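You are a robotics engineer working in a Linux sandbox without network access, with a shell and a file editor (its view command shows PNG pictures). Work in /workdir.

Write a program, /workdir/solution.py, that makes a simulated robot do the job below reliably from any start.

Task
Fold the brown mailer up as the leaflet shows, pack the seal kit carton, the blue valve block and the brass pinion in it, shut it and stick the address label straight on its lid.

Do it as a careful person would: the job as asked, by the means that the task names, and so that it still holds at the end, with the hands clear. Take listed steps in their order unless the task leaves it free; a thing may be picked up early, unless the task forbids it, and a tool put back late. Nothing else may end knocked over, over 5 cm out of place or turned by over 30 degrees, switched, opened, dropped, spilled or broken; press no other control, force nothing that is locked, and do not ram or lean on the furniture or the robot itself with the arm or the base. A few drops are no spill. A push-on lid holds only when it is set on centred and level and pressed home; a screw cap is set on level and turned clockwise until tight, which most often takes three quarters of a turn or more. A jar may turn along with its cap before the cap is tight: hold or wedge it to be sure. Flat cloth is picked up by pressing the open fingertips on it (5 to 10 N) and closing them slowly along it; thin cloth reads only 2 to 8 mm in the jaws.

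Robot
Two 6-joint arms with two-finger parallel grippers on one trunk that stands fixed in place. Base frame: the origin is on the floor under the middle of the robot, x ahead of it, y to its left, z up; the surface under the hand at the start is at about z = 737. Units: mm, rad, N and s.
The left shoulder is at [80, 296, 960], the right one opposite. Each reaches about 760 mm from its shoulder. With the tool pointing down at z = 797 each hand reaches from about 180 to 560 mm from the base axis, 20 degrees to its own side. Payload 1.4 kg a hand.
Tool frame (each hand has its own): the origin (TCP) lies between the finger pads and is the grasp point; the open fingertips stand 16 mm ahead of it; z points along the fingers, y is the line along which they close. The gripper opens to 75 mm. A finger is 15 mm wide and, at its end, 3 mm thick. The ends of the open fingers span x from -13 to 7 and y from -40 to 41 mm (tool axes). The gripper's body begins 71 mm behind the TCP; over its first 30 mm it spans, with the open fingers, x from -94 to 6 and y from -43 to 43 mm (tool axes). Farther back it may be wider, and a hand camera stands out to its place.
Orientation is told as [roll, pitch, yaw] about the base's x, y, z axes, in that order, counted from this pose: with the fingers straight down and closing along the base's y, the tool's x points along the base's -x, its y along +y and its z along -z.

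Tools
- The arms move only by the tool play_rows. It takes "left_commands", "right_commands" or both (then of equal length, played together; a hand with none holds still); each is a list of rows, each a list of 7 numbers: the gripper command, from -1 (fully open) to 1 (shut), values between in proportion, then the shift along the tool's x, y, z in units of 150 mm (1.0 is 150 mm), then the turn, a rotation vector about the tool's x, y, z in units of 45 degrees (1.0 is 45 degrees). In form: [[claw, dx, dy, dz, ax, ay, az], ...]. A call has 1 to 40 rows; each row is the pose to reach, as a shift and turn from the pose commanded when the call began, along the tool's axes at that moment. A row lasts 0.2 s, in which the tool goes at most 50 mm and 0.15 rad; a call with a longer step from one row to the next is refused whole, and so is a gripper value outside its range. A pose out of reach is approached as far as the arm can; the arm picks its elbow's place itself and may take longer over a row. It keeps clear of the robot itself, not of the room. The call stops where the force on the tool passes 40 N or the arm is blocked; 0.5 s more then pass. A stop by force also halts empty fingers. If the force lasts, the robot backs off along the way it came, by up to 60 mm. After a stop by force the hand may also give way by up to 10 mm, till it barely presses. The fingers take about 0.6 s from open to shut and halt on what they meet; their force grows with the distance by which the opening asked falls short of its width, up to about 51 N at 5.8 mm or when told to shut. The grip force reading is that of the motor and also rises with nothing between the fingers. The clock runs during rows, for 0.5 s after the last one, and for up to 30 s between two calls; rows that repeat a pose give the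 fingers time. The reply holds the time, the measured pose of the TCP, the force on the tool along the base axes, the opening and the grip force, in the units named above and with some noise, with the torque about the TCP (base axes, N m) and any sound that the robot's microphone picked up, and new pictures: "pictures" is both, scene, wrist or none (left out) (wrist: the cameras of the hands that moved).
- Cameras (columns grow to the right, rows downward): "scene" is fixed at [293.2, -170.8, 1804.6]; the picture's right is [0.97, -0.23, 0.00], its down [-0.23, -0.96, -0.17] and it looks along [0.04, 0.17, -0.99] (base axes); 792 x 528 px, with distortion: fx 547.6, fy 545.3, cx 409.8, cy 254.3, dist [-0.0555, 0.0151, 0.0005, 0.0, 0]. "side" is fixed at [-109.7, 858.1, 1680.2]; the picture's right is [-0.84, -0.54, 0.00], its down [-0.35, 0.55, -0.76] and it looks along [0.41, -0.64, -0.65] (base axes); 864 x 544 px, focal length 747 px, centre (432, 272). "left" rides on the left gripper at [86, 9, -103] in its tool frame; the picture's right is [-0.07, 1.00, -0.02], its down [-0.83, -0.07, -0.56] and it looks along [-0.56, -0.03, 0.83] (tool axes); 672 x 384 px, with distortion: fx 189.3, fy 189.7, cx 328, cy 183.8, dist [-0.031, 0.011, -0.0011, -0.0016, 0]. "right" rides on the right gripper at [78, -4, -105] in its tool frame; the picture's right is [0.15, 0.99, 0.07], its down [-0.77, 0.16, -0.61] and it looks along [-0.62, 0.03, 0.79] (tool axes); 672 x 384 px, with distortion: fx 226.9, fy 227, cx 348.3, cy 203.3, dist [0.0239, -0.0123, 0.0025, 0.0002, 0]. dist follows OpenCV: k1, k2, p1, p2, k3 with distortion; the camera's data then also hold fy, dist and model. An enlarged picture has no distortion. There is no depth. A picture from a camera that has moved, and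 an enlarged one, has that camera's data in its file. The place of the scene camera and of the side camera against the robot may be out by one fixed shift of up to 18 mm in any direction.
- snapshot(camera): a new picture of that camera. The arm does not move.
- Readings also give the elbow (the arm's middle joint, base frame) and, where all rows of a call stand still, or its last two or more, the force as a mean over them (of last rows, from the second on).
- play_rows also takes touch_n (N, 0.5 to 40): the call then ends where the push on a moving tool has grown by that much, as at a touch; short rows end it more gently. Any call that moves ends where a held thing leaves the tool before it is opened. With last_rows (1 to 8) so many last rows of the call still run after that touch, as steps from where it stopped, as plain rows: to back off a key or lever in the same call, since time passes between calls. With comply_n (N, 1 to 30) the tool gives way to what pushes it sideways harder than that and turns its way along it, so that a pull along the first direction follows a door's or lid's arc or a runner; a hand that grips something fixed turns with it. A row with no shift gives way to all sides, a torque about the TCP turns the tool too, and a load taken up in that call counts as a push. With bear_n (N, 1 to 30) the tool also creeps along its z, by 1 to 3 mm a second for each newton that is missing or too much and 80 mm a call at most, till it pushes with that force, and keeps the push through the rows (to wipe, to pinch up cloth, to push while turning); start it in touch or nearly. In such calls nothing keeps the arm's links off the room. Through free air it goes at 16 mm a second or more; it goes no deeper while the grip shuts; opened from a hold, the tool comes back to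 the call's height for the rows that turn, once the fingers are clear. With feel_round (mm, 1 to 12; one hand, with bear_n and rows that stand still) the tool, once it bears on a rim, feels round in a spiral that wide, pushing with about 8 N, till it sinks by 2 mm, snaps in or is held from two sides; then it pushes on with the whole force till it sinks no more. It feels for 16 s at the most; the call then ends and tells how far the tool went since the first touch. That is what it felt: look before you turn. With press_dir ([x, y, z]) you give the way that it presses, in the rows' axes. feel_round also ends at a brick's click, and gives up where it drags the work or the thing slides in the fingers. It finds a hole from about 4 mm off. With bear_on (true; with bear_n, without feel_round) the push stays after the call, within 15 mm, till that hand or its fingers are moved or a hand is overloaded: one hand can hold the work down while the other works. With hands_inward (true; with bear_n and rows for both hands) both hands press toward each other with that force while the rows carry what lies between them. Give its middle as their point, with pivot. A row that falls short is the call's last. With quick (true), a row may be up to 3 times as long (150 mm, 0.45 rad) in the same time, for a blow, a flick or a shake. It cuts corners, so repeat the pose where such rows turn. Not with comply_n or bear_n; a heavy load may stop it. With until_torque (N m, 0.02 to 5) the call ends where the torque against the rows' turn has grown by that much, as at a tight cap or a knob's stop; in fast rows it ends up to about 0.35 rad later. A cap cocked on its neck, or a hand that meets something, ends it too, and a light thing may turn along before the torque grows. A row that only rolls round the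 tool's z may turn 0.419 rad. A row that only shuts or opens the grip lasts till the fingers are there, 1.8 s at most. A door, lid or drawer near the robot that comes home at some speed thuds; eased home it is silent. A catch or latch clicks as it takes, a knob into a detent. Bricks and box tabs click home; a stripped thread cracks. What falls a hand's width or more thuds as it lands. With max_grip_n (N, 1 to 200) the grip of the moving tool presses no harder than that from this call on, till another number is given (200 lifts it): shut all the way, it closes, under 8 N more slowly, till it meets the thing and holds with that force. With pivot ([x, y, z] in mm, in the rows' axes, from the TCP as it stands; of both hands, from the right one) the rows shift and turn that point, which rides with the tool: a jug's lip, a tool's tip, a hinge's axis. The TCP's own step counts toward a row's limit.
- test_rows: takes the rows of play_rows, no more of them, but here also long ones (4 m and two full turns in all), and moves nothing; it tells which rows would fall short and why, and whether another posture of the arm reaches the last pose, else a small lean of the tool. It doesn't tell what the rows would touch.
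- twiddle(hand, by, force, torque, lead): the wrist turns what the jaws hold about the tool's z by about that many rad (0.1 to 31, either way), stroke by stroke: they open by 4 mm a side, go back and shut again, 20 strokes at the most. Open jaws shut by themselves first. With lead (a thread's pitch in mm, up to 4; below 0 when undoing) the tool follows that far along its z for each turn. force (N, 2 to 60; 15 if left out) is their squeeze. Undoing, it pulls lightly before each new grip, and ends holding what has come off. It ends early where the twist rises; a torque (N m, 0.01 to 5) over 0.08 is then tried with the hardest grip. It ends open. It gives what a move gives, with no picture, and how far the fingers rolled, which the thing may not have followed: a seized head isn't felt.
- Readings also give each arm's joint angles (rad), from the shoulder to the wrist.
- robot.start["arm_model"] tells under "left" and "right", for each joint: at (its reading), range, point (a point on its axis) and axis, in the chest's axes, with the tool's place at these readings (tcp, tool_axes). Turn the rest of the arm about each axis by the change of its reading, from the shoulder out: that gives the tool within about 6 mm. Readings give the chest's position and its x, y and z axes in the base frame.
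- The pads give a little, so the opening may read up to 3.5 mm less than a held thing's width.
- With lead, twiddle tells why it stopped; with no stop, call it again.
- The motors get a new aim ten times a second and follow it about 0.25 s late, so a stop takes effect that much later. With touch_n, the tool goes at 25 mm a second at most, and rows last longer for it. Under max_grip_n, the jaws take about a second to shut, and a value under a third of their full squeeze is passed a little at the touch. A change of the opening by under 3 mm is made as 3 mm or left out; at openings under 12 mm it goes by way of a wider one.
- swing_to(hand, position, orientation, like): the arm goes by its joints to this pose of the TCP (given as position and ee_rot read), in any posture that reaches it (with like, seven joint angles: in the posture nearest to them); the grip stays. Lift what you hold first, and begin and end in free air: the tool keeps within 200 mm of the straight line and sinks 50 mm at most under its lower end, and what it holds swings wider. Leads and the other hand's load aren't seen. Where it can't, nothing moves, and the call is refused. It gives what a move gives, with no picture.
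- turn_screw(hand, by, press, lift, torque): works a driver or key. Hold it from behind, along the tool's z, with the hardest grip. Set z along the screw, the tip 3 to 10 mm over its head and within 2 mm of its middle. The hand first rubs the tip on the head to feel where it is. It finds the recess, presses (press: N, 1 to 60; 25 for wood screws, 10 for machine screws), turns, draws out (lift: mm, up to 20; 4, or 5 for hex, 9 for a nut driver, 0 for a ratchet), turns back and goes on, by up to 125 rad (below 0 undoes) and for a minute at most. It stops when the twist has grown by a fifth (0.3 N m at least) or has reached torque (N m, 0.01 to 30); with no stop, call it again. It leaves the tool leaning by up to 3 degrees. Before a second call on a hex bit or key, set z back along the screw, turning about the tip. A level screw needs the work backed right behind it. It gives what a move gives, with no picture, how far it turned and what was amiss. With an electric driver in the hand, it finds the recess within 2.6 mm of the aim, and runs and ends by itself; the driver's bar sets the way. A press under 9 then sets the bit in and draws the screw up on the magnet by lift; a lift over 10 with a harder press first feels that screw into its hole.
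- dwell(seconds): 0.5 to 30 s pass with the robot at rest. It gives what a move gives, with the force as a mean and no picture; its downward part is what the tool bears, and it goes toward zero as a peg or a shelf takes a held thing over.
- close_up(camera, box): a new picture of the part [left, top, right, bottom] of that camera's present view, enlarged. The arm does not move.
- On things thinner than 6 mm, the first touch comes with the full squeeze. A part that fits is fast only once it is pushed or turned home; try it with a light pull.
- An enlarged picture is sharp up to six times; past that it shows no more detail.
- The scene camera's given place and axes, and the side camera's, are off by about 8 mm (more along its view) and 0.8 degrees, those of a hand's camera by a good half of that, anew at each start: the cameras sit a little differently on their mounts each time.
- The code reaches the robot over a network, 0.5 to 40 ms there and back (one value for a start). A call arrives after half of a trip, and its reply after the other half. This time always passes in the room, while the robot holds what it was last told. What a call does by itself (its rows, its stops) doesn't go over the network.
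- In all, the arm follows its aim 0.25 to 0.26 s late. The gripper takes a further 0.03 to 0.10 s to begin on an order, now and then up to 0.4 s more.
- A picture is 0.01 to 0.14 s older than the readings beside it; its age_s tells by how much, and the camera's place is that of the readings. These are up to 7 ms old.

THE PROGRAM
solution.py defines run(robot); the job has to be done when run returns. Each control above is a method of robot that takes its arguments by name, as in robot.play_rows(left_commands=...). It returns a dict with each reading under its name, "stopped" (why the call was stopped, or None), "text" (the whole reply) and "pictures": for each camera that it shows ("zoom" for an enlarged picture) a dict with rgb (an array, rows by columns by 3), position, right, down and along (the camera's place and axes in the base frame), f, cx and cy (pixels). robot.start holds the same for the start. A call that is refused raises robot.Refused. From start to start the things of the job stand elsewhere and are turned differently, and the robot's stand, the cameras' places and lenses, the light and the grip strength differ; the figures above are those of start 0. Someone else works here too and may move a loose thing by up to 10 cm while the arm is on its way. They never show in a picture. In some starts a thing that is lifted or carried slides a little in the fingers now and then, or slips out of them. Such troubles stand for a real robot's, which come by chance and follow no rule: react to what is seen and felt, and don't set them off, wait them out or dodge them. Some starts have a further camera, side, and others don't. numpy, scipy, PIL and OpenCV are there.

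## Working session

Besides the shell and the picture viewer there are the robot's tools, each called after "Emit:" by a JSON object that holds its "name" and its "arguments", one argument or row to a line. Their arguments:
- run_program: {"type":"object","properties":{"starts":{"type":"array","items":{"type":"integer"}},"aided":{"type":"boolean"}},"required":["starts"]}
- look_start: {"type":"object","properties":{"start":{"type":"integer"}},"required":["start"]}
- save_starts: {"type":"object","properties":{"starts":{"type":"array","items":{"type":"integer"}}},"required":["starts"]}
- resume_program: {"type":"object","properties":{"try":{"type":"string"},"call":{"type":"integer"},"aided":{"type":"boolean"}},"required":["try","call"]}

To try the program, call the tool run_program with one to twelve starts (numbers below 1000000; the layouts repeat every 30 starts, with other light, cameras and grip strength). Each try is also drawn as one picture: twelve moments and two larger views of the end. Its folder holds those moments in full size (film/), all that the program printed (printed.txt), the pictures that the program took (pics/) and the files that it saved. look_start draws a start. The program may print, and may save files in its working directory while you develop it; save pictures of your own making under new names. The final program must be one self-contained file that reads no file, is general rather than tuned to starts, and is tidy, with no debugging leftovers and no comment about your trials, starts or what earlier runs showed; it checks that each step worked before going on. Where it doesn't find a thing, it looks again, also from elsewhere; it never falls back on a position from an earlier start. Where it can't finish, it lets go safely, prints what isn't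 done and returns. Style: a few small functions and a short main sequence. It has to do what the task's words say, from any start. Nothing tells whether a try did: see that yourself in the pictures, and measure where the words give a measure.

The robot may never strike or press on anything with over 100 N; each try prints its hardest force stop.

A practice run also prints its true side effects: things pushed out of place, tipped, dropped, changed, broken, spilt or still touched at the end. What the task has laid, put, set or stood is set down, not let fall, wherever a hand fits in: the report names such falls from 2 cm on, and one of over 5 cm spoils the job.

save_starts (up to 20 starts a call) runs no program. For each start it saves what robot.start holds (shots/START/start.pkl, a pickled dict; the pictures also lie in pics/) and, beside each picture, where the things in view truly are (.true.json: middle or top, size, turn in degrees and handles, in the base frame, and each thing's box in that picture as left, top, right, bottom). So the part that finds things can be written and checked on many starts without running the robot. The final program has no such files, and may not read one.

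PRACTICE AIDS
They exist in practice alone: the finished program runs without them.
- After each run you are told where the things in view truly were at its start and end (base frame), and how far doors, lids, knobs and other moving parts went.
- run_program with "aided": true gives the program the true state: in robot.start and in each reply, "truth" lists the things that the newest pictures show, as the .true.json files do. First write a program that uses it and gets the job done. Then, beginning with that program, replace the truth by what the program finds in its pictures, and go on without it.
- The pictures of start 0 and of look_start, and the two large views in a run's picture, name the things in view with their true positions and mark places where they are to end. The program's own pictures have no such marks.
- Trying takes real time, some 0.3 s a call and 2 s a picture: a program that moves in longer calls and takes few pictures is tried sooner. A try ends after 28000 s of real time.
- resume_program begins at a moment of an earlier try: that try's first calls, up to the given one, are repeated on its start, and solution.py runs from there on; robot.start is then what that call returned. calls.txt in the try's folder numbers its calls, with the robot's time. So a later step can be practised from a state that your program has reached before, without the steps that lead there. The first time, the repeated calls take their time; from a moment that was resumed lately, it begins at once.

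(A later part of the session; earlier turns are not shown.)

Emit:
{"name": "run_program", "arguments": {
  "starts": [357,359,363,364,366,372,373,375,378,379,381,382]
}}

```text
start 357: the program ran to its end; ended at 867 s after 540 calls; force stops 0; side effects: none; picture: runs/134_start357/film.png
truly, at the start (base frame, mm): brown mailer middle [357.0, -125.0, 750.0], turned -108.0 degrees; seal kit carton middle [558.0, 311.0, 756.0], turned 155.0 degrees; brown mailer inside top [361.0, -127.0, 751.0], turned -108.0 degrees; blue valve block middle [375.0, 172.0, 757.0], turned -75.0 degrees; brass pinion middle [493.0, 224.0, 757.0], turned 25.0 degrees; address label middle [273.0, -517.0, 823.0], turned -86.0 degrees; brown mailer right outer wall middle [311.0, -263.0, 750.0], turned to -0.0 degrees (shut 90.0, open 0.0); brown mailer right back ear middle [411.0, -286.0, 750.0], turned to 0.0 degrees (shut 90.0, open 0.0); brown mailer back wall middle [455.0, -158.0, 750.0], turned to -0.0 degrees (shut 90.0, open 0.0); brown mailer right wall top middle [298.0, -301.0, 750.0], turned to 0.0 degrees (shut 90.0, open 0.0); brown mailer right front ear middle [218.0, -221.0, 750.0], turned to -0.0 degrees (shut 90.0, open 0.0); brown mailer front wall middle [259.0, -93.0, 750.0], turned to 0.0 degrees (shut 90.0, open 0.0); brown mailer right inner wall middle [286.0, -338.0, 750.0], turned to 0.0 degrees (shut 90.0, open 0.0); brown mailer right lid wing middle [512.0, -309.0, 750.0], turned to 0.0 degrees (shut 90.0, open 0.0); brown mailer lid middle [551.0, -190.0, 750.0], turned to -0.0 degrees (shut 90.0, open 0.0); brown mailer left outer wall middle [403.0, 12.0, 750.0], turned to 0.0 degrees (shut 90.0, open 0.0)
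truly, at the end (base frame, mm): brown mailer middle [437.0, -20.0, 750.0], turned -75.0 degrees; seal kit carton middle [447.0, -64.0, 759.0], turned -167.0 degrees; brown mailer inside top [441.0, -19.0, 751.0], turned -75.0 degrees; blue valve block middle [420.0, 25.0, 760.0], turned 13.0 degrees; brass pinion middle [416.0, -17.0, 760.0], turned -9.0 degrees; address label middle [445.0, -47.0, 822.0], turned -75.0 degrees; label feeder middle [308.0, -515.0, 786.0], turned -86.0 degrees
truly, parts that move: brown mailer right outer wall turns from 90 (shut) to 0 (open) degrees: -0 at the start, -6.9 to 90.3 on the way, 89.7 at the end; brown mailer right back ear turns from 90 (shut) to 0 (open) degrees: 0 at the start, 0 to 156.3 on the way, 89.6 at the end; brown mailer back wall turns from 90 (shut) to 0 (open) degrees: -0 at the start, -0 to 91.1 on the way, 91 at the end; brown mailer right wall top turns from 90 (shut) to 0 (open) degrees: 0 at the start, -1.5 to 99.6 on the way, 81.3 at the end; brown mailer right front ear turns from 90 (shut) to 0 (open) degrees: -0 at the start, -35.9 to 158 on the way, 89.6 at the end; brown mailer front wall turns from 90 (shut) to 0 (open) degrees: 0 at the start, 0 to 148.8 on the way, 89.3 at the end; brown mailer right inner wall turns from 90 (shut) to 0 (open) degrees: 0 at the start, -1 to 105.1 on the way, 98.1 at the end; brown mailer right lid wing turns from 90 (shut) to 0 (open) degrees: 0 at the start, 0 to 172 on the way, 103.1 at the end

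start 359: the program ran to its end; ended at 832 s after 510 calls; force stops 0; side effects: none; picture: runs/134_start359/film.png
truly, at the start (base frame, mm): brown mailer middle [333.0, -107.0, 744.0], turned -100.0 degrees; seal kit carton middle [384.0, 313.0, 752.0], turned -161.0 degrees; brown mailer inside top [337.0, -107.0, 746.0], turned -100.0 degrees; blue valve block middle [525.0, 216.0, 751.0], turned 70.0 degrees; brass pinion middle [414.0, 175.0, 751.0], turned -143.0 degrees; address label middle [478.0, -460.0, 818.0], turned -129.0 degrees; brown mailer left inner wall middle [371.0, 114.0, 744.0], turned to 0.0 degrees (shut 90.0, open 0.0); brown mailer left wall top middle [364.0, 75.0, 744.0], turned to 0.0 degrees (shut 90.0, open 0.0); brown mailer left front ear middle [255.0, 44.0, 744.0], turned to -0.0 degrees (shut 90.0, open 0.0); brown mailer left outer wall middle [357.0, 36.0, 744.0], turned to 0.0 degrees (shut 90.0, open 0.0); brown mailer front wall middle [231.0, -89.0, 744.0], turned to 0.0 degrees (shut 90.0, open 0.0); brown mailer right outer wall middle [308.0, -250.0, 744.0], turned to 0.0 degrees (shut 90.0, open 0.0); brown mailer right front ear middle [210.0, -223.0, 744.0], turned to 0.0 degrees (shut 90.0, open 0.0); brown mailer back wall middle [434.0, -124.0, 744.0], turned to -0.0 degrees (shut 90.0, open 0.0); brown mailer right wall top middle [301.0, -289.0, 744.0], turned to 0.0 degrees (shut 90.0, open 0.0); brown mailer left back ear middle [456.0, 9.0, 744.0], turned to 0.0 degrees (shut 90.0, open 0.0)
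truly, at the end (base frame, mm): brown mailer middle [370.0, 1.0, 744.0], turned -90.0 degrees; seal kit carton middle [368.0, -42.0, 755.0], turned 179.0 degrees; brown mailer inside top [374.0, 1.0, 746.0], turned -90.0 degrees; blue valve block middle [370.0, 55.0, 754.0], turned -2.0 degrees; brass pinion middle [369.0, 14.0, 754.0], turned 178.0 degrees; address label middle [367.0, -19.0, 817.0], turned -90.0 degrees
truly, parts that move: brown mailer left inner wall turns from 90 (shut) to 0 (open) degrees: 0 at the start, -0.6 to 102.5 on the way, 97.4 at the end; brown mailer left wall top turns from 90 (shut) to 0 (open) degrees: 0 at the start, -1.1 to 98.2 on the way, 82 at the end; brown mailer left front ear turns from 90 (shut) to 0 (open) degrees: -0 at the start, -43.3 to 161.9 on the way, 89.6 at the end; brown mailer left outer wall turns from 90 (shut) to 0 (open) degrees: 0 at the start, -5.5 to 90.3 on the way, 89.7 at the end; brown mailer front wall turns from 90 (shut) to 0 (open) degrees: 0 at the start, 0 to 150.7 on the way, 89.4 at the end; brown mailer right outer wall turns from 90 (shut) to 0 (open) degrees: 0 at the start, -5.8 to 90.3 on the way, 89.7 at the end; brown mailer right front ear turns from 90 (shut) to 0 (open) degrees: 0 at the start, -43.3 to 158.5 on the way, 89.6 at the end; brown mailer back wall turns from 90 (shut) to 0 (open) degrees: -0 at the start, -0 to 91.1 on the way, 90.6 at the end

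start 363: the program ran to its end; ended at 762 s after 472 calls; force stops 0; side effects: none; picture: runs/134_start363/film.png
truly, at the start (base frame, mm): brown mailer middle [394.0, -3.0, 733.0], turned -103.0 degrees; seal kit carton middle [384.0, 301.0, 739.0], turned 130.0 degrees; brown mailer inside top [398.0, -4.0, 734.0], turned -103.0 degrees; blue valve block middle [489.0, 300.0, 739.0], turned -113.0 degrees; brass pinion middle [561.0, 246.0, 740.0], turned -145.0 degrees; address label middle [455.0, -440.0, 806.0], turned -91.0 degrees; brown mailer right front ear middle [265.0, -112.0, 733.0], turned to -0.0 degrees (shut 90.0, open 0.0); brown mailer right outer wall middle [362.0, -145.0, 733.0], turned to -0.0 degrees (shut 90.0, open 0.0); brown mailer front wall middle [294.0, 20.0, 733.0], turned to 0.0 degrees (shut 90.0, open 0.0); brown mailer right wall top middle [353.0, -184.0, 733.0], turned to 0.0 degrees (shut 90.0, open 0.0); brown mailer right inner wall middle [344.0, -222.0, 733.0], turned to 0.0 degrees (shut 90.0, open 0.0); brown mailer right back ear middle [463.0, -158.0, 733.0], turned to 0.0 degrees (shut 90.0, open 0.0); brown mailer back wall middle [495.0, -26.0, 733.0], turned to -0.0 degrees (shut 90.0, open 0.0); brown mailer left front ear middle [325.0, 151.0, 733.0], turned to -0.0 degrees (shut 90.0, open 0.0); brown mailer left outer wall middle [427.0, 138.0, 733.0], turned to 0.0 degrees (shut 90.0, open 0.0); brown mailer right lid wing middle [567.0, -171.0, 733.0], turned to 0.0 degrees (shut 90.0, open 0.0)
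truly, at the end (base frame, mm): brown mailer middle [424.0, -27.0, 733.0], turned -91.0 degrees; seal kit carton middle [421.0, -71.0, 742.0], turned 179.0 degrees; brown mailer inside top [428.0, -27.0, 734.0], turned -91.0 degrees; blue valve block middle [420.0, 23.0, 742.0], turned 178.0 degrees; brass pinion middle [418.0, -19.0, 743.0], turned -136.0 degrees; address label middle [423.0, -47.0, 805.0], turned -91.0 degrees
truly, parts that move: brown mailer right front ear turns from 90 (shut) to 0 (open) degrees: -0 at the start, -42.8 to 159.1 on the way, 89.6 at the end; brown mailer right outer wall turns from 90 (shut) to 0 (open) degrees: -0 at the start, -4.6 to 90.3 on the way, 89.6 at the end; brown mailer front wall turns from 90 (shut) to 0 (open) degrees: 0 at the start, 0 to 150.7 on the way, 89.3 at the end; brown mailer right wall top turns from 90 (shut) to 0 (open) degrees: 0 at the start, -1 to 99.7 on the way, 86 at the end; brown mailer right inner wall turns from 90 (shut) to 0 (open) degrees: 0 at the start, -0.3 to 108.4 on the way, 93.4 at the end; brown mailer right back ear turns from 90 (shut) to 0 (open) degrees: 0 at the start, 0 to 154.6 on the way, 89.6 at the end; brown mailer back wall turns from 90 (shut) to 0 (open) degrees: -0 at the start, -0 to 91.1 on the way, 91 at the end; brown mailer left front ear turns from 90 (shut) to 0 (open) degrees: -0 at the start, -42.7 to 161.1 on the way, 89.6 at the end

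start 364: the program ran to its end; ended at 808 s after 499 calls; force stops 0; side effects: none; picture: runs/134_start364/film.png
truly, at the start (base frame, mm): brown mailer middle [427.0, -113.0, 750.0], turned -112.0 degrees; seal kit carton middle [512.0, 262.0, 757.0], turned 62.0 degrees; brown mailer inside top [430.0, -114.0, 751.0], turned -112.0 degrees; blue valve block middle [604.0, 243.0, 756.0], turned -136.0 degrees; brass pinion middle [399.0, 267.0, 757.0], turned 166.0 degrees; address label middle [542.0, -454.0, 823.0], turned -140.0 degrees; brown mailer front wall middle [332.0, -73.0, 750.0], turned to 0.0 degrees (shut 90.0, open 0.0); brown mailer right front ear middle [281.0, -198.0, 750.0], turned to -0.0 degrees (shut 90.0, open 0.0); brown mailer right outer wall middle [371.0, -246.0, 750.0], turned to -0.0 degrees (shut 90.0, open 0.0); brown mailer right wall top middle [356.0, -283.0, 750.0], turned to 0.0 degrees (shut 90.0, open 0.0); brown mailer left front ear middle [384.0, 51.0, 750.0], turned to -0.0 degrees (shut 90.0, open 0.0); brown mailer right inner wall middle [341.0, -320.0, 750.0], turned to 0.0 degrees (shut 90.0, open 0.0); brown mailer back wall middle [522.0, -152.0, 750.0], turned to -0.0 degrees (shut 90.0, open 0.0); brown mailer left outer wall middle [482.0, 21.0, 750.0], turned to 0.0 degrees (shut 90.0, open 0.0); brown mailer right back ear middle [469.0, -276.0, 750.0], turned to 0.0 degrees (shut 90.0, open 0.0); brown mailer left wall top middle [497.0, 58.0, 750.0], turned to 0.0 degrees (shut 90.0, open 0.0)
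truly, at the end (base frame, mm): brown mailer middle [404.0, -8.0, 750.0], turned -83.0 degrees; seal kit carton middle [409.0, -52.0, 760.0], turned 7.0 degrees; brown mailer inside top [408.0, -7.0, 751.0], turned -83.0 degrees; blue valve block middle [398.0, 43.0, 759.0], turned -173.0 degrees; brass pinion middle [405.0, 0.0, 760.0], turned 90.0 degrees; address label middle [407.0, -28.0, 822.0], turned -83.0 degrees
truly, parts that move: brown mailer front wall turns from 90 (shut) to 0 (open) degrees: 0 at the start, 0 to 149.1 on the way, 89.3 at the end; brown mailer right front ear turns from 90 (shut) to 0 (open) degrees: -0 at the start, -36.5 to 158.1 on the way, 89.6 at the end; brown mailer right outer wall turns from 90 (shut) to 0 (open) degrees: -0 at the start, -6.5 to 90.3 on the way, 89.6 at the end; brown mailer right wall top turns from 90 (shut) to 0 (open) degrees: 0 at the start, -1.4 to 99.7 on the way, 85.3 at the end; brown mailer left front ear turns from 90 (shut) to 0 (open) degrees: -0 at the start, -36.7 to 157.5 on the way, 89.6 at the end; brown mailer right inner wall turns from 90 (shut) to 0 (open) degrees: 0 at the start, -0.9 to 106.6 on the way, 94.1 at the end; brown mailer back wall turns from 90 (shut) to 0 (open) degrees: -0 at the start, -0 to 91.1 on the way, 91 at the end; brown mailer left outer wall turns from 90 (shut) to 0 (open) degrees: 0 at the start, -5.1 to 90.3 on the way, 89.7 at the end

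start 366: the program ran to its end; ended at 708 s after 426 calls; force stops 0; side effects: none; picture: runs/134_start366/film.png
truly, at the start (base frame, mm): brown mailer middle [317.0, 80.0, 739.0], turned -114.0 degrees; seal kit carton middle [450.0, 458.0, 746.0], turned 51.0 degrees; brown mailer inside top [321.0, 78.0, 741.0], turned -114.0 degrees; blue valve block middle [573.0, 240.0, 746.0], turned 172.0 degrees; brass pinion middle [368.0, 377.0, 746.0], turned -91.0 degrees; address label middle [246.0, -403.0, 813.0], turned -108.0 degrees; brown mailer right outer wall middle [258.0, -52.0, 739.0], turned to -0.0 degrees (shut 90.0, open 0.0); brown mailer left wall top middle [393.0, 248.0, 739.0], turned to 0.0 degrees (shut 90.0, open 0.0); brown mailer left outer wall middle [377.0, 212.0, 739.0], turned to 0.0 degrees (shut 90.0, open 0.0); brown mailer left front ear middle [280.0, 245.0, 739.0], turned to -0.0 degrees (shut 90.0, open 0.0); brown mailer left inner wall middle [409.0, 284.0, 739.0], turned to 0.0 degrees (shut 90.0, open 0.0); brown mailer right wall top middle [241.0, -89.0, 739.0], turned to 0.0 degrees (shut 90.0, open 0.0); brown mailer right front ear middle [169.0, -1.0, 739.0], turned to -0.0 degrees (shut 90.0, open 0.0); brown mailer right back ear middle [354.0, -85.0, 739.0], turned to 0.0 degrees (shut 90.0, open 0.0); brown mailer right inner wall middle [225.0, -124.0, 739.0], turned to 0.0 degrees (shut 90.0, open 0.0); brown mailer front wall middle [224.0, 122.0, 739.0], turned to 0.0 degrees (shut 90.0, open 0.0)
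truly, at the end (base frame, mm): brown mailer middle [407.0, 31.0, 739.0], turned -90.0 degrees; seal kit carton middle [410.0, -11.0, 749.0], turned 1.0 degrees; brown mailer inside top [411.0, 31.0, 741.0], turned -90.0 degrees; blue valve block middle [409.0, 80.0, 749.0], turned -180.0 degrees; brass pinion middle [411.0, 42.0, 749.0], turned -136.0 degrees; address label middle [303.0, -392.0, 813.0], turned -134.0 degrees; label feeder middle [328.0, -416.0, 775.0], turned -134.0 degrees
truly, parts that move: brown mailer right outer wall turns from 90 (shut) to 0 (open) degrees: -0 at the start, -6.3 to 90.3 on the way, 89.7 at the end; brown mailer left wall top turns from 90 (shut) to 0 (open) degrees: 0 at the start, -1.5 to 96.3 on the way, 84.2 at the end; brown mailer left outer wall turns from 90 (shut) to 0 (open) degrees: 0 at the start, -6.1 to 90.3 on the way, 89.6 at the end; brown mailer left front ear turns from 90 (shut) to 0 (open) degrees: -0 at the start, -44.7 to 157.7 on the way, 89.6 at the end; brown mailer left inner wall turns from 90 (shut) to 0 (open) degrees: 0 at the start, -1.1 to 108.2 on the way, 95.3 at the end; brown mailer right wall top turns from 90 (shut) to 0 (open) degrees: 0 at the start, -1.3 to 99.8 on the way, 81.2 at the end; brown mailer right front ear turns from 90 (shut) to 0 (open) degrees: -0 at the start, -44.7 to 156.8 on the way, 89.6 at the end; brown mailer right back ear turns from 90 (shut) to 0 (open) degrees: 0 at the start, 0 to 155 on the way, 89.6 at the end
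Stopped: the pinion lies out of reach. Not done: pack the pinion, shut the lid, stick the label on, rub the label down, check the label.

start 372: the program ran to its end; ended at 752 s after 463 calls; force stops 0; side effects: none; picture: runs/134_start372/film.png
truly, at the start (base frame, mm): brown mailer middle [384.0, 35.0, 740.0], turned -104.0 degrees; seal kit carton middle [296.0, 448.0, 747.0], turned 64.0 degrees; brown mailer inside top [388.0, 34.0, 742.0], turned -104.0 degrees; blue valve block middle [552.0, 380.0, 747.0], turned -43.0 degrees; brass pinion middle [458.0, 562.0, 747.0], turned -136.0 degrees; address label middle [471.0, -331.0, 814.0], turned -85.0 degrees; brown mailer front wall middle [284.0, 60.0, 740.0], turned to 0.0 degrees (shut 90.0, open 0.0); brown mailer right front ear middle [253.0, -72.0, 740.0], turned to -0.0 degrees (shut 90.0, open 0.0); brown mailer right outer wall middle [350.0, -106.0, 740.0], turned to -0.0 degrees (shut 90.0, open 0.0); brown mailer right wall top middle [340.0, -144.0, 740.0], turned to 0.0 degrees (shut 90.0, open 0.0); brown mailer left inner wall middle [438.0, 253.0, 740.0], turned to 0.0 degrees (shut 90.0, open 0.0); brown mailer left front ear middle [318.0, 191.0, 740.0], turned to -0.0 degrees (shut 90.0, open 0.0); brown mailer left wall top middle [428.0, 215.0, 740.0], turned to 0.0 degrees (shut 90.0, open 0.0); brown mailer right inner wall middle [331.0, -183.0, 740.0], turned to 0.0 degrees (shut 90.0, open 0.0); brown mailer left outer wall middle [419.0, 176.0, 740.0], turned to 0.0 degrees (shut 90.0, open 0.0); brown mailer back wall middle [484.0, 11.0, 740.0], turned to -0.0 degrees (shut 90.0, open 0.0)
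truly, at the end (base frame, mm): brown mailer middle [433.0, -19.0, 740.0], turned -91.0 degrees; seal kit carton middle [430.0, -64.0, 750.0], turned -2.0 degrees; blue valve block middle [431.0, 28.0, 750.0], turned -2.0 degrees; brass pinion middle [423.0, -5.0, 750.0], turned 176.0 degrees; address label middle [433.0, -39.0, 813.0], turned -91.0 degrees
truly, parts that move: brown mailer front wall turns from 90 (shut) to 0 (open) degrees: 0 at the start, 0 to 148.8 on the way, 89.3 at the end; brown mailer right front ear turns from 90 (shut) to 0 (open) degrees: -0 at the start, -35.9 to 158.5 on the way, 89.6 at the end; brown mailer right outer wall turns from 90 (shut) to 0 (open) degrees: -0 at the start, -5.5 to 90.3 on the way, 89.7 at the end; brown mailer right wall top turns from 90 (shut) to 0 (open) degrees: 0 at the start, -1 to 99.8 on the way, 83.9 at the end; brown mailer left inner wall turns from 90 (shut) to 0 (open) degrees: 0 at the start, 0 to 106.9 on the way, 96.8 at the end; brown mailer left front ear turns from 90 (shut) to 0 (open) degrees: -0 at the start, -36 to 156.4 on the way, 89.6 at the end; brown mailer left wall top turns from 90 (shut) to 0 (open) degrees: 0 at the start, -0.3 to 99.6 on the way, 82.6 at the end; brown mailer right inner wall turns from 90 (shut) to 0 (open) degrees: 0 at the start, -0.5 to 108.5 on the way, 95.5 at the end

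start 373: the program ran to its end; ended at 746 s after 471 calls; force stops 0; side effects: none; picture: runs/134_start373/film.png
truly, at the start (base frame, mm): brown mailer middle [393.0, 132.0, 734.0], turned -92.0 degrees; seal kit carton middle [435.0, 606.0, 741.0], turned 18.0 degrees; brown mailer inside top [397.0, 132.0, 736.0], turned -92.0 degrees; blue valve block middle [522.0, 374.0, 740.0], turned -59.0 degrees; brass pinion middle [489.0, 482.0, 741.0], turned 99.0 degrees; address label middle [695.0, -192.0, 808.0], turned -50.0 degrees; brown mailer right front ear middle [287.0, 0.0, 734.0], turned to -0.0 degrees (shut 90.0, open 0.0); brown mailer right outer wall middle [389.0, -13.0, 734.0], turned to -0.0 degrees (shut 90.0, open 0.0); brown mailer right wall top middle [388.0, -53.0, 734.0], turned to 0.0 degrees (shut 90.0, open 0.0); brown mailer front wall middle [290.0, 135.0, 734.0], turned to 0.0 degrees (shut 90.0, open 0.0); brown mailer right inner wall middle [386.0, -92.0, 734.0], turned to 0.0 degrees (shut 90.0, open 0.0); brown mailer right back ear middle [491.0, -6.0, 734.0], turned to 0.0 degrees (shut 90.0, open 0.0); brown mailer back wall middle [496.0, 129.0, 734.0], turned to -0.0 degrees (shut 90.0, open 0.0); brown mailer left front ear middle [296.0, 270.0, 734.0], turned to -0.0 degrees (shut 90.0, open 0.0); brown mailer left outer wall middle [398.0, 277.0, 734.0], turned to 0.0 degrees (shut 90.0, open 0.0); brown mailer left inner wall middle [400.0, 356.0, 734.0], turned to 0.0 degrees (shut 90.0, open 0.0)
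truly, at the end (base frame, mm): brown mailer middle [438.0, -29.0, 734.0], turned -80.0 degrees; seal kit carton middle [439.0, -73.0, 744.0], turned 9.0 degrees; brown mailer inside top [442.0, -29.0, 736.0], turned -80.0 degrees; blue valve block middle [427.0, 23.0, 743.0], turned 8.0 degrees; brass pinion middle [425.0, -13.0, 744.0], turned 34.0 degrees; address label middle [440.0, -49.0, 807.0], turned -81.0 degrees
truly, parts that move: brown mailer right front ear turns from 90 (shut) to 0 (open) degrees: -0 at the start, -35 to 157.7 on the way, 89.6 at the end; brown mailer right outer wall turns from 90 (shut) to 0 (open) degrees: -0 at the start, -6.7 to 90.3 on the way, 89.7 at the end; brown mailer right wall top turns from 90 (shut) to 0 (open) degrees: 0 at the start, -1.5 to 99.8 on the way, 80.6 at the end; brown mailer front wall turns from 90 (shut) to 0 (open) degrees: 0 at the start, 0 to 148.6 on the way, 89.3 at the end; brown mailer right inner wall turns from 90 (shut) to 0 (open) degrees: 0 at the start, -0.9 to 105.1 on the way, 98.8 at the end; brown mailer right back ear turns from 90 (shut) to 0 (open) degrees: 0 at the start, 0 to 156.3 on the way, 89.6 at the end; brown mailer back wall turns from 90 (shut) to 0 (open) degrees: -0 at the start, -0 to 91.1 on the way, 91 at the end; brown mailer left front ear turns from 90 (shut) to 0 (open) degrees: -0 at the start, -35.1 to 157.1 on the way, 89.6 at the end

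start 375: the program ran to its end; ended at 1162 s after 595 calls; force stops 0; side effects: none; picture: runs/134_start375/film.png
truly, at the start (base frame, mm): brown mailer middle [370.0, 93.0, 742.0], turned -89.0 degrees; seal kit carton middle [642.0, 348.0, 748.0], turned 19.0 degrees; brown mailer inside top [374.0, 93.0, 743.0], turned -89.0 degrees; blue valve block middle [472.0, 306.0, 749.0], turned 133.0 degrees; brass pinion middle [410.0, 445.0, 748.0], turned -44.0 degrees; address label middle [349.0, -419.0, 815.0], turned -71.0 degrees; brown mailer right front ear middle [272.0, -45.0, 742.0], turned to -0.0 degrees (shut 90.0, open 0.0); brown mailer left inner wall middle [364.0, 317.0, 742.0], turned to 0.0 degrees (shut 90.0, open 0.0); brown mailer left wall top middle [365.0, 277.0, 742.0], turned to 0.0 degrees (shut 90.0, open 0.0); brown mailer left outer wall middle [366.0, 238.0, 742.0], turned to 0.0 degrees (shut 90.0, open 0.0); brown mailer right outer wall middle [374.0, -52.0, 742.0], turned to -0.0 degrees (shut 90.0, open 0.0); brown mailer front wall middle [267.0, 90.0, 742.0], turned to 0.0 degrees (shut 90.0, open 0.0); brown mailer left back ear middle [468.0, 230.0, 742.0], turned to 0.0 degrees (shut 90.0, open 0.0); brown mailer right wall top middle [375.0, -92.0, 742.0], turned to 0.0 degrees (shut 90.0, open 0.0); brown mailer left front ear middle [265.0, 225.0, 742.0], turned to -0.0 degrees (shut 90.0, open 0.0); brown mailer right inner wall middle [376.0, -131.0, 742.0], turned to 0.0 degrees (shut 90.0, open 0.0)
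truly, at the end (base frame, mm): brown mailer middle [445.0, 24.0, 742.0], turned -86.0 degrees; seal kit carton middle [449.0, -18.0, 751.0], turned 5.0 degrees; brown mailer inside top [449.0, 24.0, 743.0], turned -86.0 degrees; blue valve block middle [438.0, 73.0, 752.0], turned -176.0 degrees; brass pinion middle [442.0, 35.0, 751.0], turned -122.0 degrees; address label middle [349.0, -419.0, 815.0], turned -71.0 degrees
truly, parts that move: brown mailer right front ear turns from 90 (shut) to 0 (open) degrees: -0 at the start, -45.6 to 159 on the way, 89.6 at the end; brown mailer left inner wall turns from 90 (shut) to 0 (open) degrees: 0 at the start, -0.5 to 107.9 on the way, 98.3 at the end; brown mailer left wall top turns from 90 (shut) to 0 (open) degrees: 0 at the start, -0.9 to 98.4 on the way, 81 at the end; brown mailer left outer wall turns from 90 (shut) to 0 (open) degrees: 0 at the start, -5 to 90 on the way, 89.7 at the end; brown mailer right outer wall turns from 90 (shut) to 0 (open) degrees: -0 at the start, -6.4 to 90.3 on the way, 89.7 at the end; brown mailer front wall turns from 90 (shut) to 0 (open) degrees: 0 at the start, 0 to 151.5 on the way, 89.2 at the end; brown mailer left back ear turns from 90 (shut) to 0 (open) degrees: 0 at the start, 0 to 155.9 on the way, 89.6 at the end; brown mailer right wall top turns from 90 (shut) to 0 (open) degrees: 0 at the start, -1.4 to 99.8 on the way, 80.9 at the end
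Stopped: the pinion lies out of reach. Not done: pack the pinion, shut the lid, stick the label on, rub the label down, check the label.

start 378: the program ran to its end; ended at 713 s after 433 calls; force stops 0; side effects: none; picture: runs/134_start378/film.png
truly, at the start (base frame, mm): brown mailer middle [471.0, -160.0, 739.0], turned -14.0 degrees; seal kit carton middle [484.0, 259.0, 746.0], turned 49.0 degrees; brown mailer inside top [472.0, -156.0, 741.0], turned -14.0 degrees; blue valve block middle [345.0, 196.0, 746.0], turned -17.0 degrees; brass pinion middle [588.0, 262.0, 746.0], turned -21.0 degrees; address label middle [443.0, -501.0, 813.0], turned -132.0 degrees; brown mailer left lid wing middle [399.0, 69.0, 739.0], turned to 0.0 degrees (shut 90.0, open 0.0); label feeder middle [469.0, -524.0, 775.0], turned -132.0 degrees; brown mailer left back ear middle [364.0, -29.0, 739.0], turned to 0.0 degrees (shut 90.0, open 0.0); brown mailer lid middle [520.0, 39.0, 739.0], turned to 0.0 degrees (shut 90.0, open 0.0); brown mailer left wall top middle [292.0, -116.0, 739.0], turned to 0.0 degrees (shut 90.0, open 0.0); brown mailer left inner wall middle [254.0, -106.0, 739.0], turned to 0.0 degrees (shut 90.0, open 0.0); brown mailer tuck flap middle [543.0, 134.0, 739.0], turned to -0.0 degrees (shut 90.0, open 0.0); brown mailer left outer wall middle [331.0, -125.0, 739.0], turned to -0.0 degrees (shut 90.0, open 0.0); brown mailer back wall middle [496.0, -59.0, 739.0], turned to -0.0 degrees (shut 90.0, open 0.0); brown mailer front wall middle [447.0, -259.0, 739.0], turned to 0.0 degrees (shut 90.0, open 0.0)
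truly, at the end (base frame, mm): brown mailer middle [398.0, -4.0, 739.0], turned -93.0 degrees; seal kit carton middle [396.0, -47.0, 749.0], turned -3.0 degrees; brown mailer inside top [402.0, -4.0, 741.0], turned -93.0 degrees; blue valve block middle [399.0, 47.0, 749.0], turned -3.0 degrees; brass pinion middle [399.0, 6.0, 749.0], turned -108.0 degrees; address label middle [443.0, -501.0, 813.0], turned -132.0 degrees
truly, parts that move: brown mailer left lid wing turns from 90 (shut) to 0 (open) degrees: 0 at the start, -1.5 to 0.1 on the way, -1.4 at the end; brown mailer left back ear turns from 90 (shut) to 0 (open) degrees: 0 at the start, 0 to 157.2 on the way, 89.6 at the end; brown mailer lid turns from 90 (shut) to 0 (open) degrees: 0 at the start, -2.2 to 0.2 on the way, -1.5 at the end; brown mailer left wall top turns from 90 (shut) to 0 (open) degrees: 0 at the start, -1.2 to 98.1 on the way, 80.8 at the end; brown mailer left inner wall turns from 90 (shut) to 0 (open) degrees: 0 at the start, -0.8 to 109.3 on the way, 98.5 at the end; brown mailer tuck flap turns from 90 (shut) to 0 (open) degrees: -0 at the start, -0.7 to -0 on the way, -0.7 at the end; brown mailer left outer wall turns from 90 (shut) to 0 (open) degrees: -0 at the start, -5.4 to 90.2 on the way, 89.7 at the end; brown mailer back wall turns from 90 (shut) to 0 (open) degrees: -0 at the start, -0.2 to 89.8 on the way, 89.1 at the end
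Stopped: the pinion lies out of reach. Not done: pack the pinion, shut the lid, stick the label on, rub the label down, check the label.

start 379: the program ran to its end; ended at 982 s after 597 calls; force stops 0; side effects: none; picture: runs/134_start379/film.png
truly, at the start (base frame, mm): brown mailer middle [264.0, -83.0, 737.0], turned -96.0 degrees; seal kit carton middle [299.0, 236.0, 743.0], turned 71.0 degrees; brown mailer inside top [267.0, -83.0, 738.0], turned -96.0 degrees; blue valve block middle [414.0, 262.0, 743.0], turned 177.0 degrees; brass pinion middle [572.0, 254.0, 743.0], turned 87.0 degrees; address label middle [385.0, -507.0, 810.0], turned -71.0 degrees; brown mailer back wall middle [366.0, -94.0, 737.0], turned to -0.0 degrees (shut 90.0, open 0.0); brown mailer right back ear middle [349.0, -228.0, 737.0], turned to 0.0 degrees (shut 90.0, open 0.0); brown mailer right outer wall middle [247.0, -227.0, 737.0], turned to -0.0 degrees (shut 90.0, open 0.0); brown mailer right wall top middle [243.0, -266.0, 737.0], turned to 0.0 degrees (shut 90.0, open 0.0); brown mailer lid middle [467.0, -106.0, 737.0], turned to -0.0 degrees (shut 90.0, open 0.0); brown mailer front wall middle [161.0, -71.0, 737.0], turned to 0.0 degrees (shut 90.0, open 0.0); brown mailer left outer wall middle [280.0, 61.0, 737.0], turned to 0.0 degrees (shut 90.0, open 0.0); brown mailer left wall top middle [284.0, 101.0, 737.0], turned to 0.0 degrees (shut 90.0, open 0.0); brown mailer left inner wall middle [289.0, 140.0, 737.0], turned to 0.0 degrees (shut 90.0, open 0.0); brown mailer right lid wing middle [453.0, -230.0, 737.0], turned to 0.0 degrees (shut 90.0, open 0.0)
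truly, at the end (base frame, mm): brown mailer middle [432.0, 14.0, 737.0], turned -77.0 degrees; seal kit carton middle [442.0, -27.0, 746.0], turned 14.0 degrees; brown mailer inside top [436.0, 15.0, 738.0], turned -77.0 degrees; blue valve block middle [419.0, 63.0, 746.0], turned -169.0 degrees; brass pinion middle [426.0, 23.0, 746.0], turned 103.0 degrees; address label middle [438.0, -8.0, 809.0], turned -78.0 degrees
truly, parts that move: brown mailer back wall turns from 90 (shut) to 0 (open) degrees: -0 at the start, -0 to 91.1 on the way, 90.7 at the end; brown mailer right back ear turns from 90 (shut) to 0 (open) degrees: 0 at the start, 0 to 156 on the way, 89.6 at the end; brown mailer right outer wall turns from 90 (shut) to 0 (open) degrees: -0 at the start, -5.9 to 90.3 on the way, 89.7 at the end; brown mailer right wall top turns from 90 (shut) to 0 (open) degrees: 0 at the start, -1.1 to 99.7 on the way, 81 at the end; brown mailer lid turns from 90 (shut) to 0 (open) degrees: -0 at the start, -3.7 to 91.4 on the way, 91.3 at the end; brown mailer front wall turns from 90 (shut) to 0 (open) degrees: 0 at the start, 0 to 146.7 on the way, 89.4 at the end; brown mailer left outer wall turns from 90 (shut) to 0 (open) degrees: 0 at the start, -5.9 to 90.2 on the way, 89.7 at the end; brown mailer left wall top turns from 90 (shut) to 0 (open) degrees: 0 at the start, -1.1 to 94.8 on the way, 80.1 at the end

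start 381: the program ran to its end; ended at 871 s after 515 calls; force stops 0; side effects: none; picture: runs/134_start381/film.png
truly, at the start (base frame, mm): brown mailer middle [265.0, 191.0, 736.0], turned -111.0 degrees; seal kit carton middle [384.0, 546.0, 742.0], turned -26.0 degrees; brown mailer inside top [269.0, 190.0, 738.0], turned -111.0 degrees; blue valve block middle [125.0, 603.0, 743.0], turned 21.0 degrees; brass pinion middle [259.0, 638.0, 743.0], turned -5.0 degrees; address label middle [359.0, -210.0, 810.0], turned -84.0 degrees; brown mailer right back ear middle [311.0, 29.0, 736.0], turned to 0.0 degrees (shut 90.0, open 0.0); brown mailer right wall top middle [199.0, 19.0, 736.0], turned to 0.0 degrees (shut 90.0, open 0.0); brown mailer right outer wall middle [213.0, 56.0, 736.0], turned to -0.0 degrees (shut 90.0, open 0.0); brown mailer right inner wall middle [185.0, -18.0, 736.0], turned to 0.0 degrees (shut 90.0, open 0.0); brown mailer right lid wing middle [412.0, 2.0, 736.0], turned to 0.0 degrees (shut 90.0, open 0.0); brown mailer back wall middle [361.0, 155.0, 736.0], turned to -0.0 degrees (shut 90.0, open 0.0); brown mailer right front ear middle [122.0, 102.0, 736.0], turned to -0.0 degrees (shut 90.0, open 0.0); label feeder middle [394.0, -206.0, 772.0], turned -84.0 degrees; brown mailer lid middle [456.0, 118.0, 736.0], turned to -0.0 degrees (shut 90.0, open 0.0); brown mailer left front ear middle [218.0, 354.0, 736.0], turned to -0.0 degrees (shut 90.0, open 0.0)
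truly, at the end (base frame, mm): brown mailer middle [473.0, 46.0, 736.0], turned -78.0 degrees; seal kit carton middle [480.0, 0.0, 745.0], turned 12.0 degrees; brown mailer inside top [477.0, 47.0, 738.0], turned -78.0 degrees; blue valve block middle [462.0, 97.0, 746.0], turned 12.0 degrees; brass pinion middle [464.0, 55.0, 746.0], turned -52.0 degrees; address label middle [481.0, 25.0, 809.0], turned -78.0 degrees
truly, parts that move: brown mailer right back ear turns from 90 (shut) to 0 (open) degrees: 0 at the start, 0 to 154.6 on the way, 89.6 at the end; brown mailer right wall top turns from 90 (shut) to 0 (open) degrees: 0 at the start, -1.4 to 99.3 on the way, 80.4 at the end; brown mailer right outer wall turns from 90 (shut) to 0 (open) degrees: -0 at the start, -6.5 to 90.3 on the way, 89.7 at the end; brown mailer right inner wall turns from 90 (shut) to 0 (open) degrees: 0 at the start, -0.9 to 106.7 on the way, 99 at the end; brown mailer right lid wing turns from 90 (shut) to 0 (open) degrees: 0 at the start, 0 to 172 on the way, 103.1 at the end; brown mailer back wall turns from 90 (shut) to 0 (open) degrees: -0 at the start, -0 to 91.1 on the way, 91 at the end; brown mailer right front ear turns from 90 (shut) to 0 (open) degrees: -0 at the start, -45 to 149.7 on the way, 89.6 at the end; brown mailer lid turns from 90 (shut) to 0 (open) degrees: -0 at the start, -4.1 to 91 on the way, 91 at the end

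start 382: the program ran to its end; ended at 781 s after 481 calls; force stops 0; side effects: none; picture: runs/134_start382/film.png
truly, at the start (base frame, mm): brown mailer middle [347.0, -32.0, 747.0], turned -74.0 degrees; seal kit carton middle [377.0, 300.0, 754.0], turned 3.0 degrees; brown mailer inside top [351.0, -31.0, 749.0], turned -74.0 degrees; blue valve block middle [545.0, 286.0, 753.0], turned 140.0 degrees; brass pinion middle [531.0, 369.0, 754.0], turned -157.0 degrees; address label middle [533.0, -412.0, 821.0], turned -88.0 degrees; brown mailer front wall middle [248.0, -60.0, 747.0], turned to 0.0 degrees (shut 90.0, open 0.0); brown mailer right front ear middle [285.0, -190.0, 747.0], turned to -0.0 degrees (shut 90.0, open 0.0); brown mailer right outer wall middle [386.0, -172.0, 747.0], turned to -0.0 degrees (shut 90.0, open 0.0); brown mailer right wall top middle [397.0, -210.0, 747.0], turned to 0.0 degrees (shut 90.0, open 0.0); brown mailer back wall middle [447.0, -5.0, 747.0], turned to -0.0 degrees (shut 90.0, open 0.0); brown mailer right back ear middle [481.0, -135.0, 747.0], turned to 0.0 degrees (shut 90.0, open 0.0); brown mailer right inner wall middle [407.0, -248.0, 747.0], turned to 0.0 degrees (shut 90.0, open 0.0); brown mailer left front ear middle [213.0, 71.0, 747.0], turned to -0.0 degrees (shut 90.0, open 0.0); brown mailer left outer wall middle [308.0, 107.0, 747.0], turned to 0.0 degrees (shut 90.0, open 0.0); brown mailer left back ear middle [409.0, 125.0, 747.0], turned to 0.0 degrees (shut 90.0, open 0.0)
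truly, at the end (base frame, mm): brown mailer middle [420.0, 22.0, 747.0], turned -86.0 degrees; seal kit carton middle [420.0, -20.0, 757.0], turned 5.0 degrees; brown mailer inside top [424.0, 22.0, 749.0], turned -86.0 degrees; blue valve block middle [415.0, 75.0, 756.0], turned -177.0 degrees; brass pinion middle [407.0, 38.0, 757.0], turned 178.0 degrees; address label middle [422.0, 0.0, 820.0], turned -86.0 degrees
truly, parts that move: brown mailer front wall turns from 90 (shut) to 0 (open) degrees: 0 at the start, 0 to 152.6 on the way, 89.3 at the end; brown mailer right front ear turns from 90 (shut) to 0 (open) degrees: -0 at the start, -50.6 to 158.6 on the way, 89.6 at the end; brown mailer right outer wall turns from 90 (shut) to 0 (open) degrees: -0 at the start, -6.8 to 90.3 on the way, 89.7 at the end; brown mailer right wall top turns from 90 (shut) to 0 (open) degrees: 0 at the start, -1.4 to 99.6 on the way, 80.6 at the end; brown mailer back wall turns from 90 (shut) to 0 (open) degrees: -0 at the start, -0 to 91.1 on the way, 91 at the end; brown mailer right back ear turns from 90 (shut) to 0 (open) degrees: 0 at the start, 0 to 156.8 on the way, 89.6 at the end; brown mailer right inner wall turns from 90 (shut) to 0 (open) degrees: 0 at the start, -0.9 to 106.8 on the way, 98.8 at the end; brown mailer left front ear turns from 90 (shut) to 0 (open) degrees: -0 at the start, -50.6 to 157.6 on the way, 89.6 at the end
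```

```bash
cd /workdir && cat src/main.py && sed -n 1,200p src/bench.py
```

```text
# ---------------------------------------------------------------- the job

SIDES = "right", "left"

# For each step: how the mailer is slid to its place, what is fetched for it, and the ways of doing it.
STEPS = {
    "raise the front wall": (drag, None, [partial(raise_front, side=side) for side in SIDES]),
    "bend the front wall": (drag, None, [partial(bend_front, side=side, y=y) for y in (42, 80) for side in SIDES]),
    **{f"fold the {side} front ear": (shift, None, [partial(fold_front_ear, side=side)]) for side in SIDES[::-1]},
    **{f"fold the {side} back ear": (shift, None, [partial(fold_back_ear, side=side)]) for side in SIDES},
    "roll the left wall": (shift, None, [partial(first_side, ahead=ahead) for ahead in (0, 30, 60)]),
    "roll the right wall": (shift, None, [second_side]),
    **{"pack the " + name: (shift, partial(fetch, name=name), [partial(stow, name=name)]) for name in PARTS},
    "shut the lid": (shift, None, [shut_lid]),
    "stick the label on": (partial(drag, grip=vec(0, 85, 75)), peel_label, [stick_label]),
    "rub the label down": (partial(drag, grip=vec(0, 85, 75)), None, [rub_label])}


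def lay_out(bench):
    """Brings the flat blank to its first place, and has a closer look at it and at the parts there."""
    clear_parts(bench)
    bench.park()
    bench.locate()
    make_room(bench, next(iter(STEPS)))
    calibrate(bench, bench.box)
    find_parts(bench)
    clear_parts(bench)


def carry_out(bench, name):
    get = STEPS[name][1]
    bench.locate()
    make_room(bench, name)
    if get:
        get(bench)
        with suppress(Failed):  # the loaded arm may hide the mailer
            bench.locate(hands_free=False)
    bench.plan[name].action(bench)
    bench.check_folds()
    del bench.plan[name]


def persist(bench, step):
    """Does a step. If it fails, the hands back off and it is begun anew from how the mailer lies then."""
    before = deepcopy(bench.box.fold)
    for _ in range(2):
        try:  #DEV
            return step(bench)  #DEV
        except Failed as e:  #DEV
            failure(bench, 'RETRY', e)  #DEV
        #FINAL with suppress(Failed):
        #FINAL     return step(bench)
        bench.retreat()
        bench.box.fold = deepcopy(before)
    step(bench)


def run(robot):
    bench = Bench(robot)
    job = {"find the things": survey, "plan the work": make_plan, "lay the blank out": lay_out,
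           **{name: partial(carry_out, name=name) for name in STEPS}, "check the label": check_label}
    try:
        for name in list(job):
            persist(bench, job[name])
            del job[name]
    except Exception as trouble:
        print(f"Stopped: {trouble}. Not done: {', '.join(job)}.")
        with suppress(Failed):
            bench.retreat()


# ---------------------------------------------------------------- the work bench

TABLE = ground(vec(500, 50, 0), 900, 1500, 5)
BESIDE = vec(-40, 230, 160), leaning(30, 12)  # a pose beside the mailer, out of the scene camera's way


class Bench(Arms):
    """The arms together with the cameras and with what is known of the things."""

    def __init__(self, robot):
        super().__init__(robot)
        self.box, self.label, self.parts, self.plan = Mailer(380, 0, 740, 0), Label(0, 0, 0, 0), {}, {}
        self.scene_error, self.blocks, self.free_top, self.busy, self.doubted = np.zeros(6), BODY, None, "left", 0 * X

    def view(self, hand):
        reply = self.robot.snapshot(camera=hand.side)
        return View(reply["pictures"][hand.side], hand.error, hand)

    def overview(self, middle=None, radius=None):
        """The scene camera's picture: all of it, or enlarged around a place."""
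        if middle is None:
            return View(self.robot.snapshot(camera="scene")["pictures"]["scene"], self.scene_error)
        whole = View(self.robot.start["pictures"]["scene"], self.scene_error)
        ring = whole.pixels(middle + radius * CIRCLE)
        part = np.clip([ring.min(0), ring.max(0)], 0, whole.light.shape[::-1]).astype(int)
        return View(self.robot.close_up(camera="scene", box=part.ravel().tolist())["pictures"]["zoom"], self.scene_error)

    def locate(self, hands_free=True):
        """Sees where the mailer has got to and how its creases stand; free hands get out of the view. Returns the picture."""
        for span, share in (0, 0.55), (300, 0.55), (600, 0.42):
            box = deepcopy(self.box)
            if span and hands_free:
                self.park()
            if span:
                turns = box.pose[3] + np.arange(-60, 61, 12)
                box.pose[:] = np.append(*spot(self.overview(), box.pattern(), box.pose[:3], span, span, turns)[1:])
            view = self.overview(box(60, 0, 0), 340)
            keep(self, view)  #DEV
            count = align([view], box, [(box.pose, (20, 20, 0, 6))] + [(angle, 8) for angle in box.fold.values() if angle % 90])
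            located(self, view, count / len(silhouette(box.faces(), view.camera()[0], 0)[0]), box)  #DEV
            if count > share * len(silhouette(box.faces(), view.camera()[0], 0)[0]):
                self.box = box
                return view
        raise Failed("the mailer is not to be seen as it should be")

    def check_folds(self):
        """Sees to it that no card shows any more where the folded panels lay."""
        view, points = self.locate(), self.box(ground(100 * X, 480, 520, 5).reshape(-1, 3))
        brown = sample(view.brown, view.pixels(points)[None])[0]
        card = [covered(self.box.faces(), view.camera()[0], points + 8 * way) for way in CIRCLE[::3]]
        bare = covered(Mailer(*self.box.pose).faces(), self.box(1e4 * Z), points) & ~np.any(card, 0) & (self.inland(points) > 10)
        limit = (np.nanpercentile(brown[np.all(card, 0)], 75) + np.nanmedian(brown[~np.any(card, 0)])) / 2
        log('  stray', 25 * (brown[bare] > limit).sum())  #DEV
        self.expect(25 * (brown[bare] > limit).sum() < 1500, "a flap has not stayed folded")

    def filled(self):
        """How many square mm of the box's floor are covered by things."""
        view = self.overview(self.box(60, 0, 0), 340)
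        rgb = sample(view.rgb, view.pixels(self.box(ground(16 * Z, 90, 170, 1))))
        return ndimage.binary_opening(contrast(rgb, np.median(rgb, axis=(0, 1)))[..., 3] > 0.8).sum()

    def pale(self, field):
        """The points of a field over the shut lid where no brown card shows."""
        view = self.overview(self.box(0, 0, 75), 200)
        brown = sample(view.brown, view.pixels(self.box(field)))
        return field[ndimage.binary_opening(brown < np.percentile(brown, 85) - 0.25, iterations=3)]

    def free_end(self, hand):
        """How far the label, which slopes down over the lid, stands out of the fingers, and how far to their left.
        Where it does not show against the lid, it is taken to sit as it was gripped."""
        tips, slope = self.box.local(hand.at), spin(39 * Y)
        patch = (self.pale(tips + ground(59 * X, 68, 150, 1) @ slope.T) - tips) @ slope
        log('  free end', len(patch), len(patch) and (patch[:, 0].max().round(), patch[:, 1].mean().round(1)))  #DEV
        shows = 1800 < len(patch) < 4100 and patch[:, 0].max() < 90 and abs(patch[:, 1].mean()) < 9
        return (patch[:, 0].max(), patch[:, 1].mean()) if shows else Label.free_end

    def inland(self, points):
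        """How far points are from the table's edge and from whatever stands on it for good."""
        return ndimage.map_coordinates(self.free_top, np.moveaxis(points - TABLE[0, 0], -1, 0)[:2] / 5, order=1, cval=-99)

    def easiest(self, hand, choices, path, enough=12, blocks=None):
        """Returns the first choice whose path(choice) leaves the hand enough room, or else the best one; and that room."""
        rooms = []
        for choice in choices:
            rooms.append(hand.room_along(path(choice), blocks or self.blocks))
            if rooms[-1] > enough:
                break
        return choices[np.argmax(rooms)], max(rooms)

    def work(self, hand, *waypoints, **options):
        """Plays waypoints given in the mailer's axes. If the other hand holds it down, that one braces against the push."""
        steps, other = {hand: hand.steps(self.box.placed(hand.sign, *w) for w in waypoints)}, self.other(hand)
        self.busy = hand.side
        if other.push[2] < -5:
            steps[other] = [(other.p, other.R, other.gap, other.push * Z - 0.65 * force * LEVEL) for *_, force in steps[hand]]
        self.play(steps, **options)

    def other(self, hand):
        return self.right if hand is self.left else self.left

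    def above(self, hand, p):
        """A place over p that is higher than the things on the table, and easier to reach."""
        return p + max(0, self.box.pose[2] + 130 - p[2]) * (Z + (vec(330, 300 * hand.sign, 0) - p) * LEVEL / 700)

    def travel(self, hand, p, R):
        start, end = self.above(hand, hand.p), self.above(hand, p)
        if start[2] > hand.p[2] + 5:
            self.go(hand, to(start))
        self.swing(hand, end, R)
        if end[2] > p[2] + 5:
            self.go(hand, to(p))

    def reach(self, hand, p, R):
        self.travel(hand, *self.box.placed(hand.sign, p, R)[:2])

    def where(self, hand):
        return self.box.local(hand.at) * (1, hand.sign, 1)

    def meets(self, hand):
        """Whether something stands against the hand's push."""
        return hand.force @ unit(hand.push) > 1.6

    def clicks(self):
        return self.heard.count("click")

    def holds(self, hand, least, most):
        return least < hand.width < most

    def pinches(self, hand, least, most, what):
        self.expect(self.holds(hand, least, most), f"the fingers are {hand.width:.0f} mm apart on {what}")
        hand.pinching = True

    def park(self, *hands):
        for hand in hands or self.hands:
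            if not hand.parked:
                self.travel(hand, *hand.rest)

    def withdraw(self, hand):
        """Lets go of whatever the hand has, a part only after setting it down, and backs out."""
        if hand.gap == 0 and hand.width > 20:
            with suppress(Failed):
                self.go(hand, to(hand.at * LEVEL + (self.box.pose[2] + 3) * Z), touch_n=10)
        with suppress(Failed):
            self.go(hand, to(hand.at, hand.axes), to(gap=min(hand.width + 14, 75), wait=0.6), to(hand.at - 45 * hand.axes[:, 2], speed=60))
        with suppress(Failed):
            self.go(hand, to(self.above(hand, hand.p) + 10 * hand.sign * Y), max_grip_n=200)

    def retreat(self):
        """Takes both hands away, the one that holds the work last."""
        for hand in sorted(self.hands, key=lambda hand: hand.side != self.busy):
            if not hand.parked:
                self.withdraw(hand)
        self.park()

    def expect(self, condition, complaint):
        if not condition:
            raise Failed(complaint)


class Rehearsal(Bench):
    """Goes through a step in thought only, and notes the hands' poses from where the mailer lies at first."""

    def __init__(self, bench, box):
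        super().__init__(bench.robot)
        self.box, self.origin, self.label, self.blocks, self.poses = deepcopy(box), box(0, 0, 0), bench.label, bench.blocks, {}
        for hand, real in zip(self.hands, bench.hands):
            hand.error, hand.p, hand.R = real.error, *box.placed(hand.sign, *BESIDE)[:2]

    def play(self, steps, **options):
        for hand in steps:
            for hand.p, hand.R, hand.gap, hand.push in steps[hand]:
                hand.reading = hand.aim_for(hand.p, hand.R, 0 * X)
                for p, R in (hand.p, hand.R), hand.aim_for(hand.p, hand.R, hand.push):
                    roughly = hand.sign, *p // 12, *R.ravel() // 0.15, hand.gap // 15
                    self.poses[roughly] = hand.sign, p - self.origin, R, hand.gap

    def swing(self, hand, p, R):
        self.play({hand: [(p, R, hand.gap, 0 * X)]})

    def locate(self):
        pass

    def filled(self):
        return 0

    def meets(self, hand):
        return True

    def clicks(self):
        return 2

    def free_end(self, hand):
        return Label.free_end

    def holds(self, hand, least, most):
        return True

    def expect(self, condition, complaint):
```

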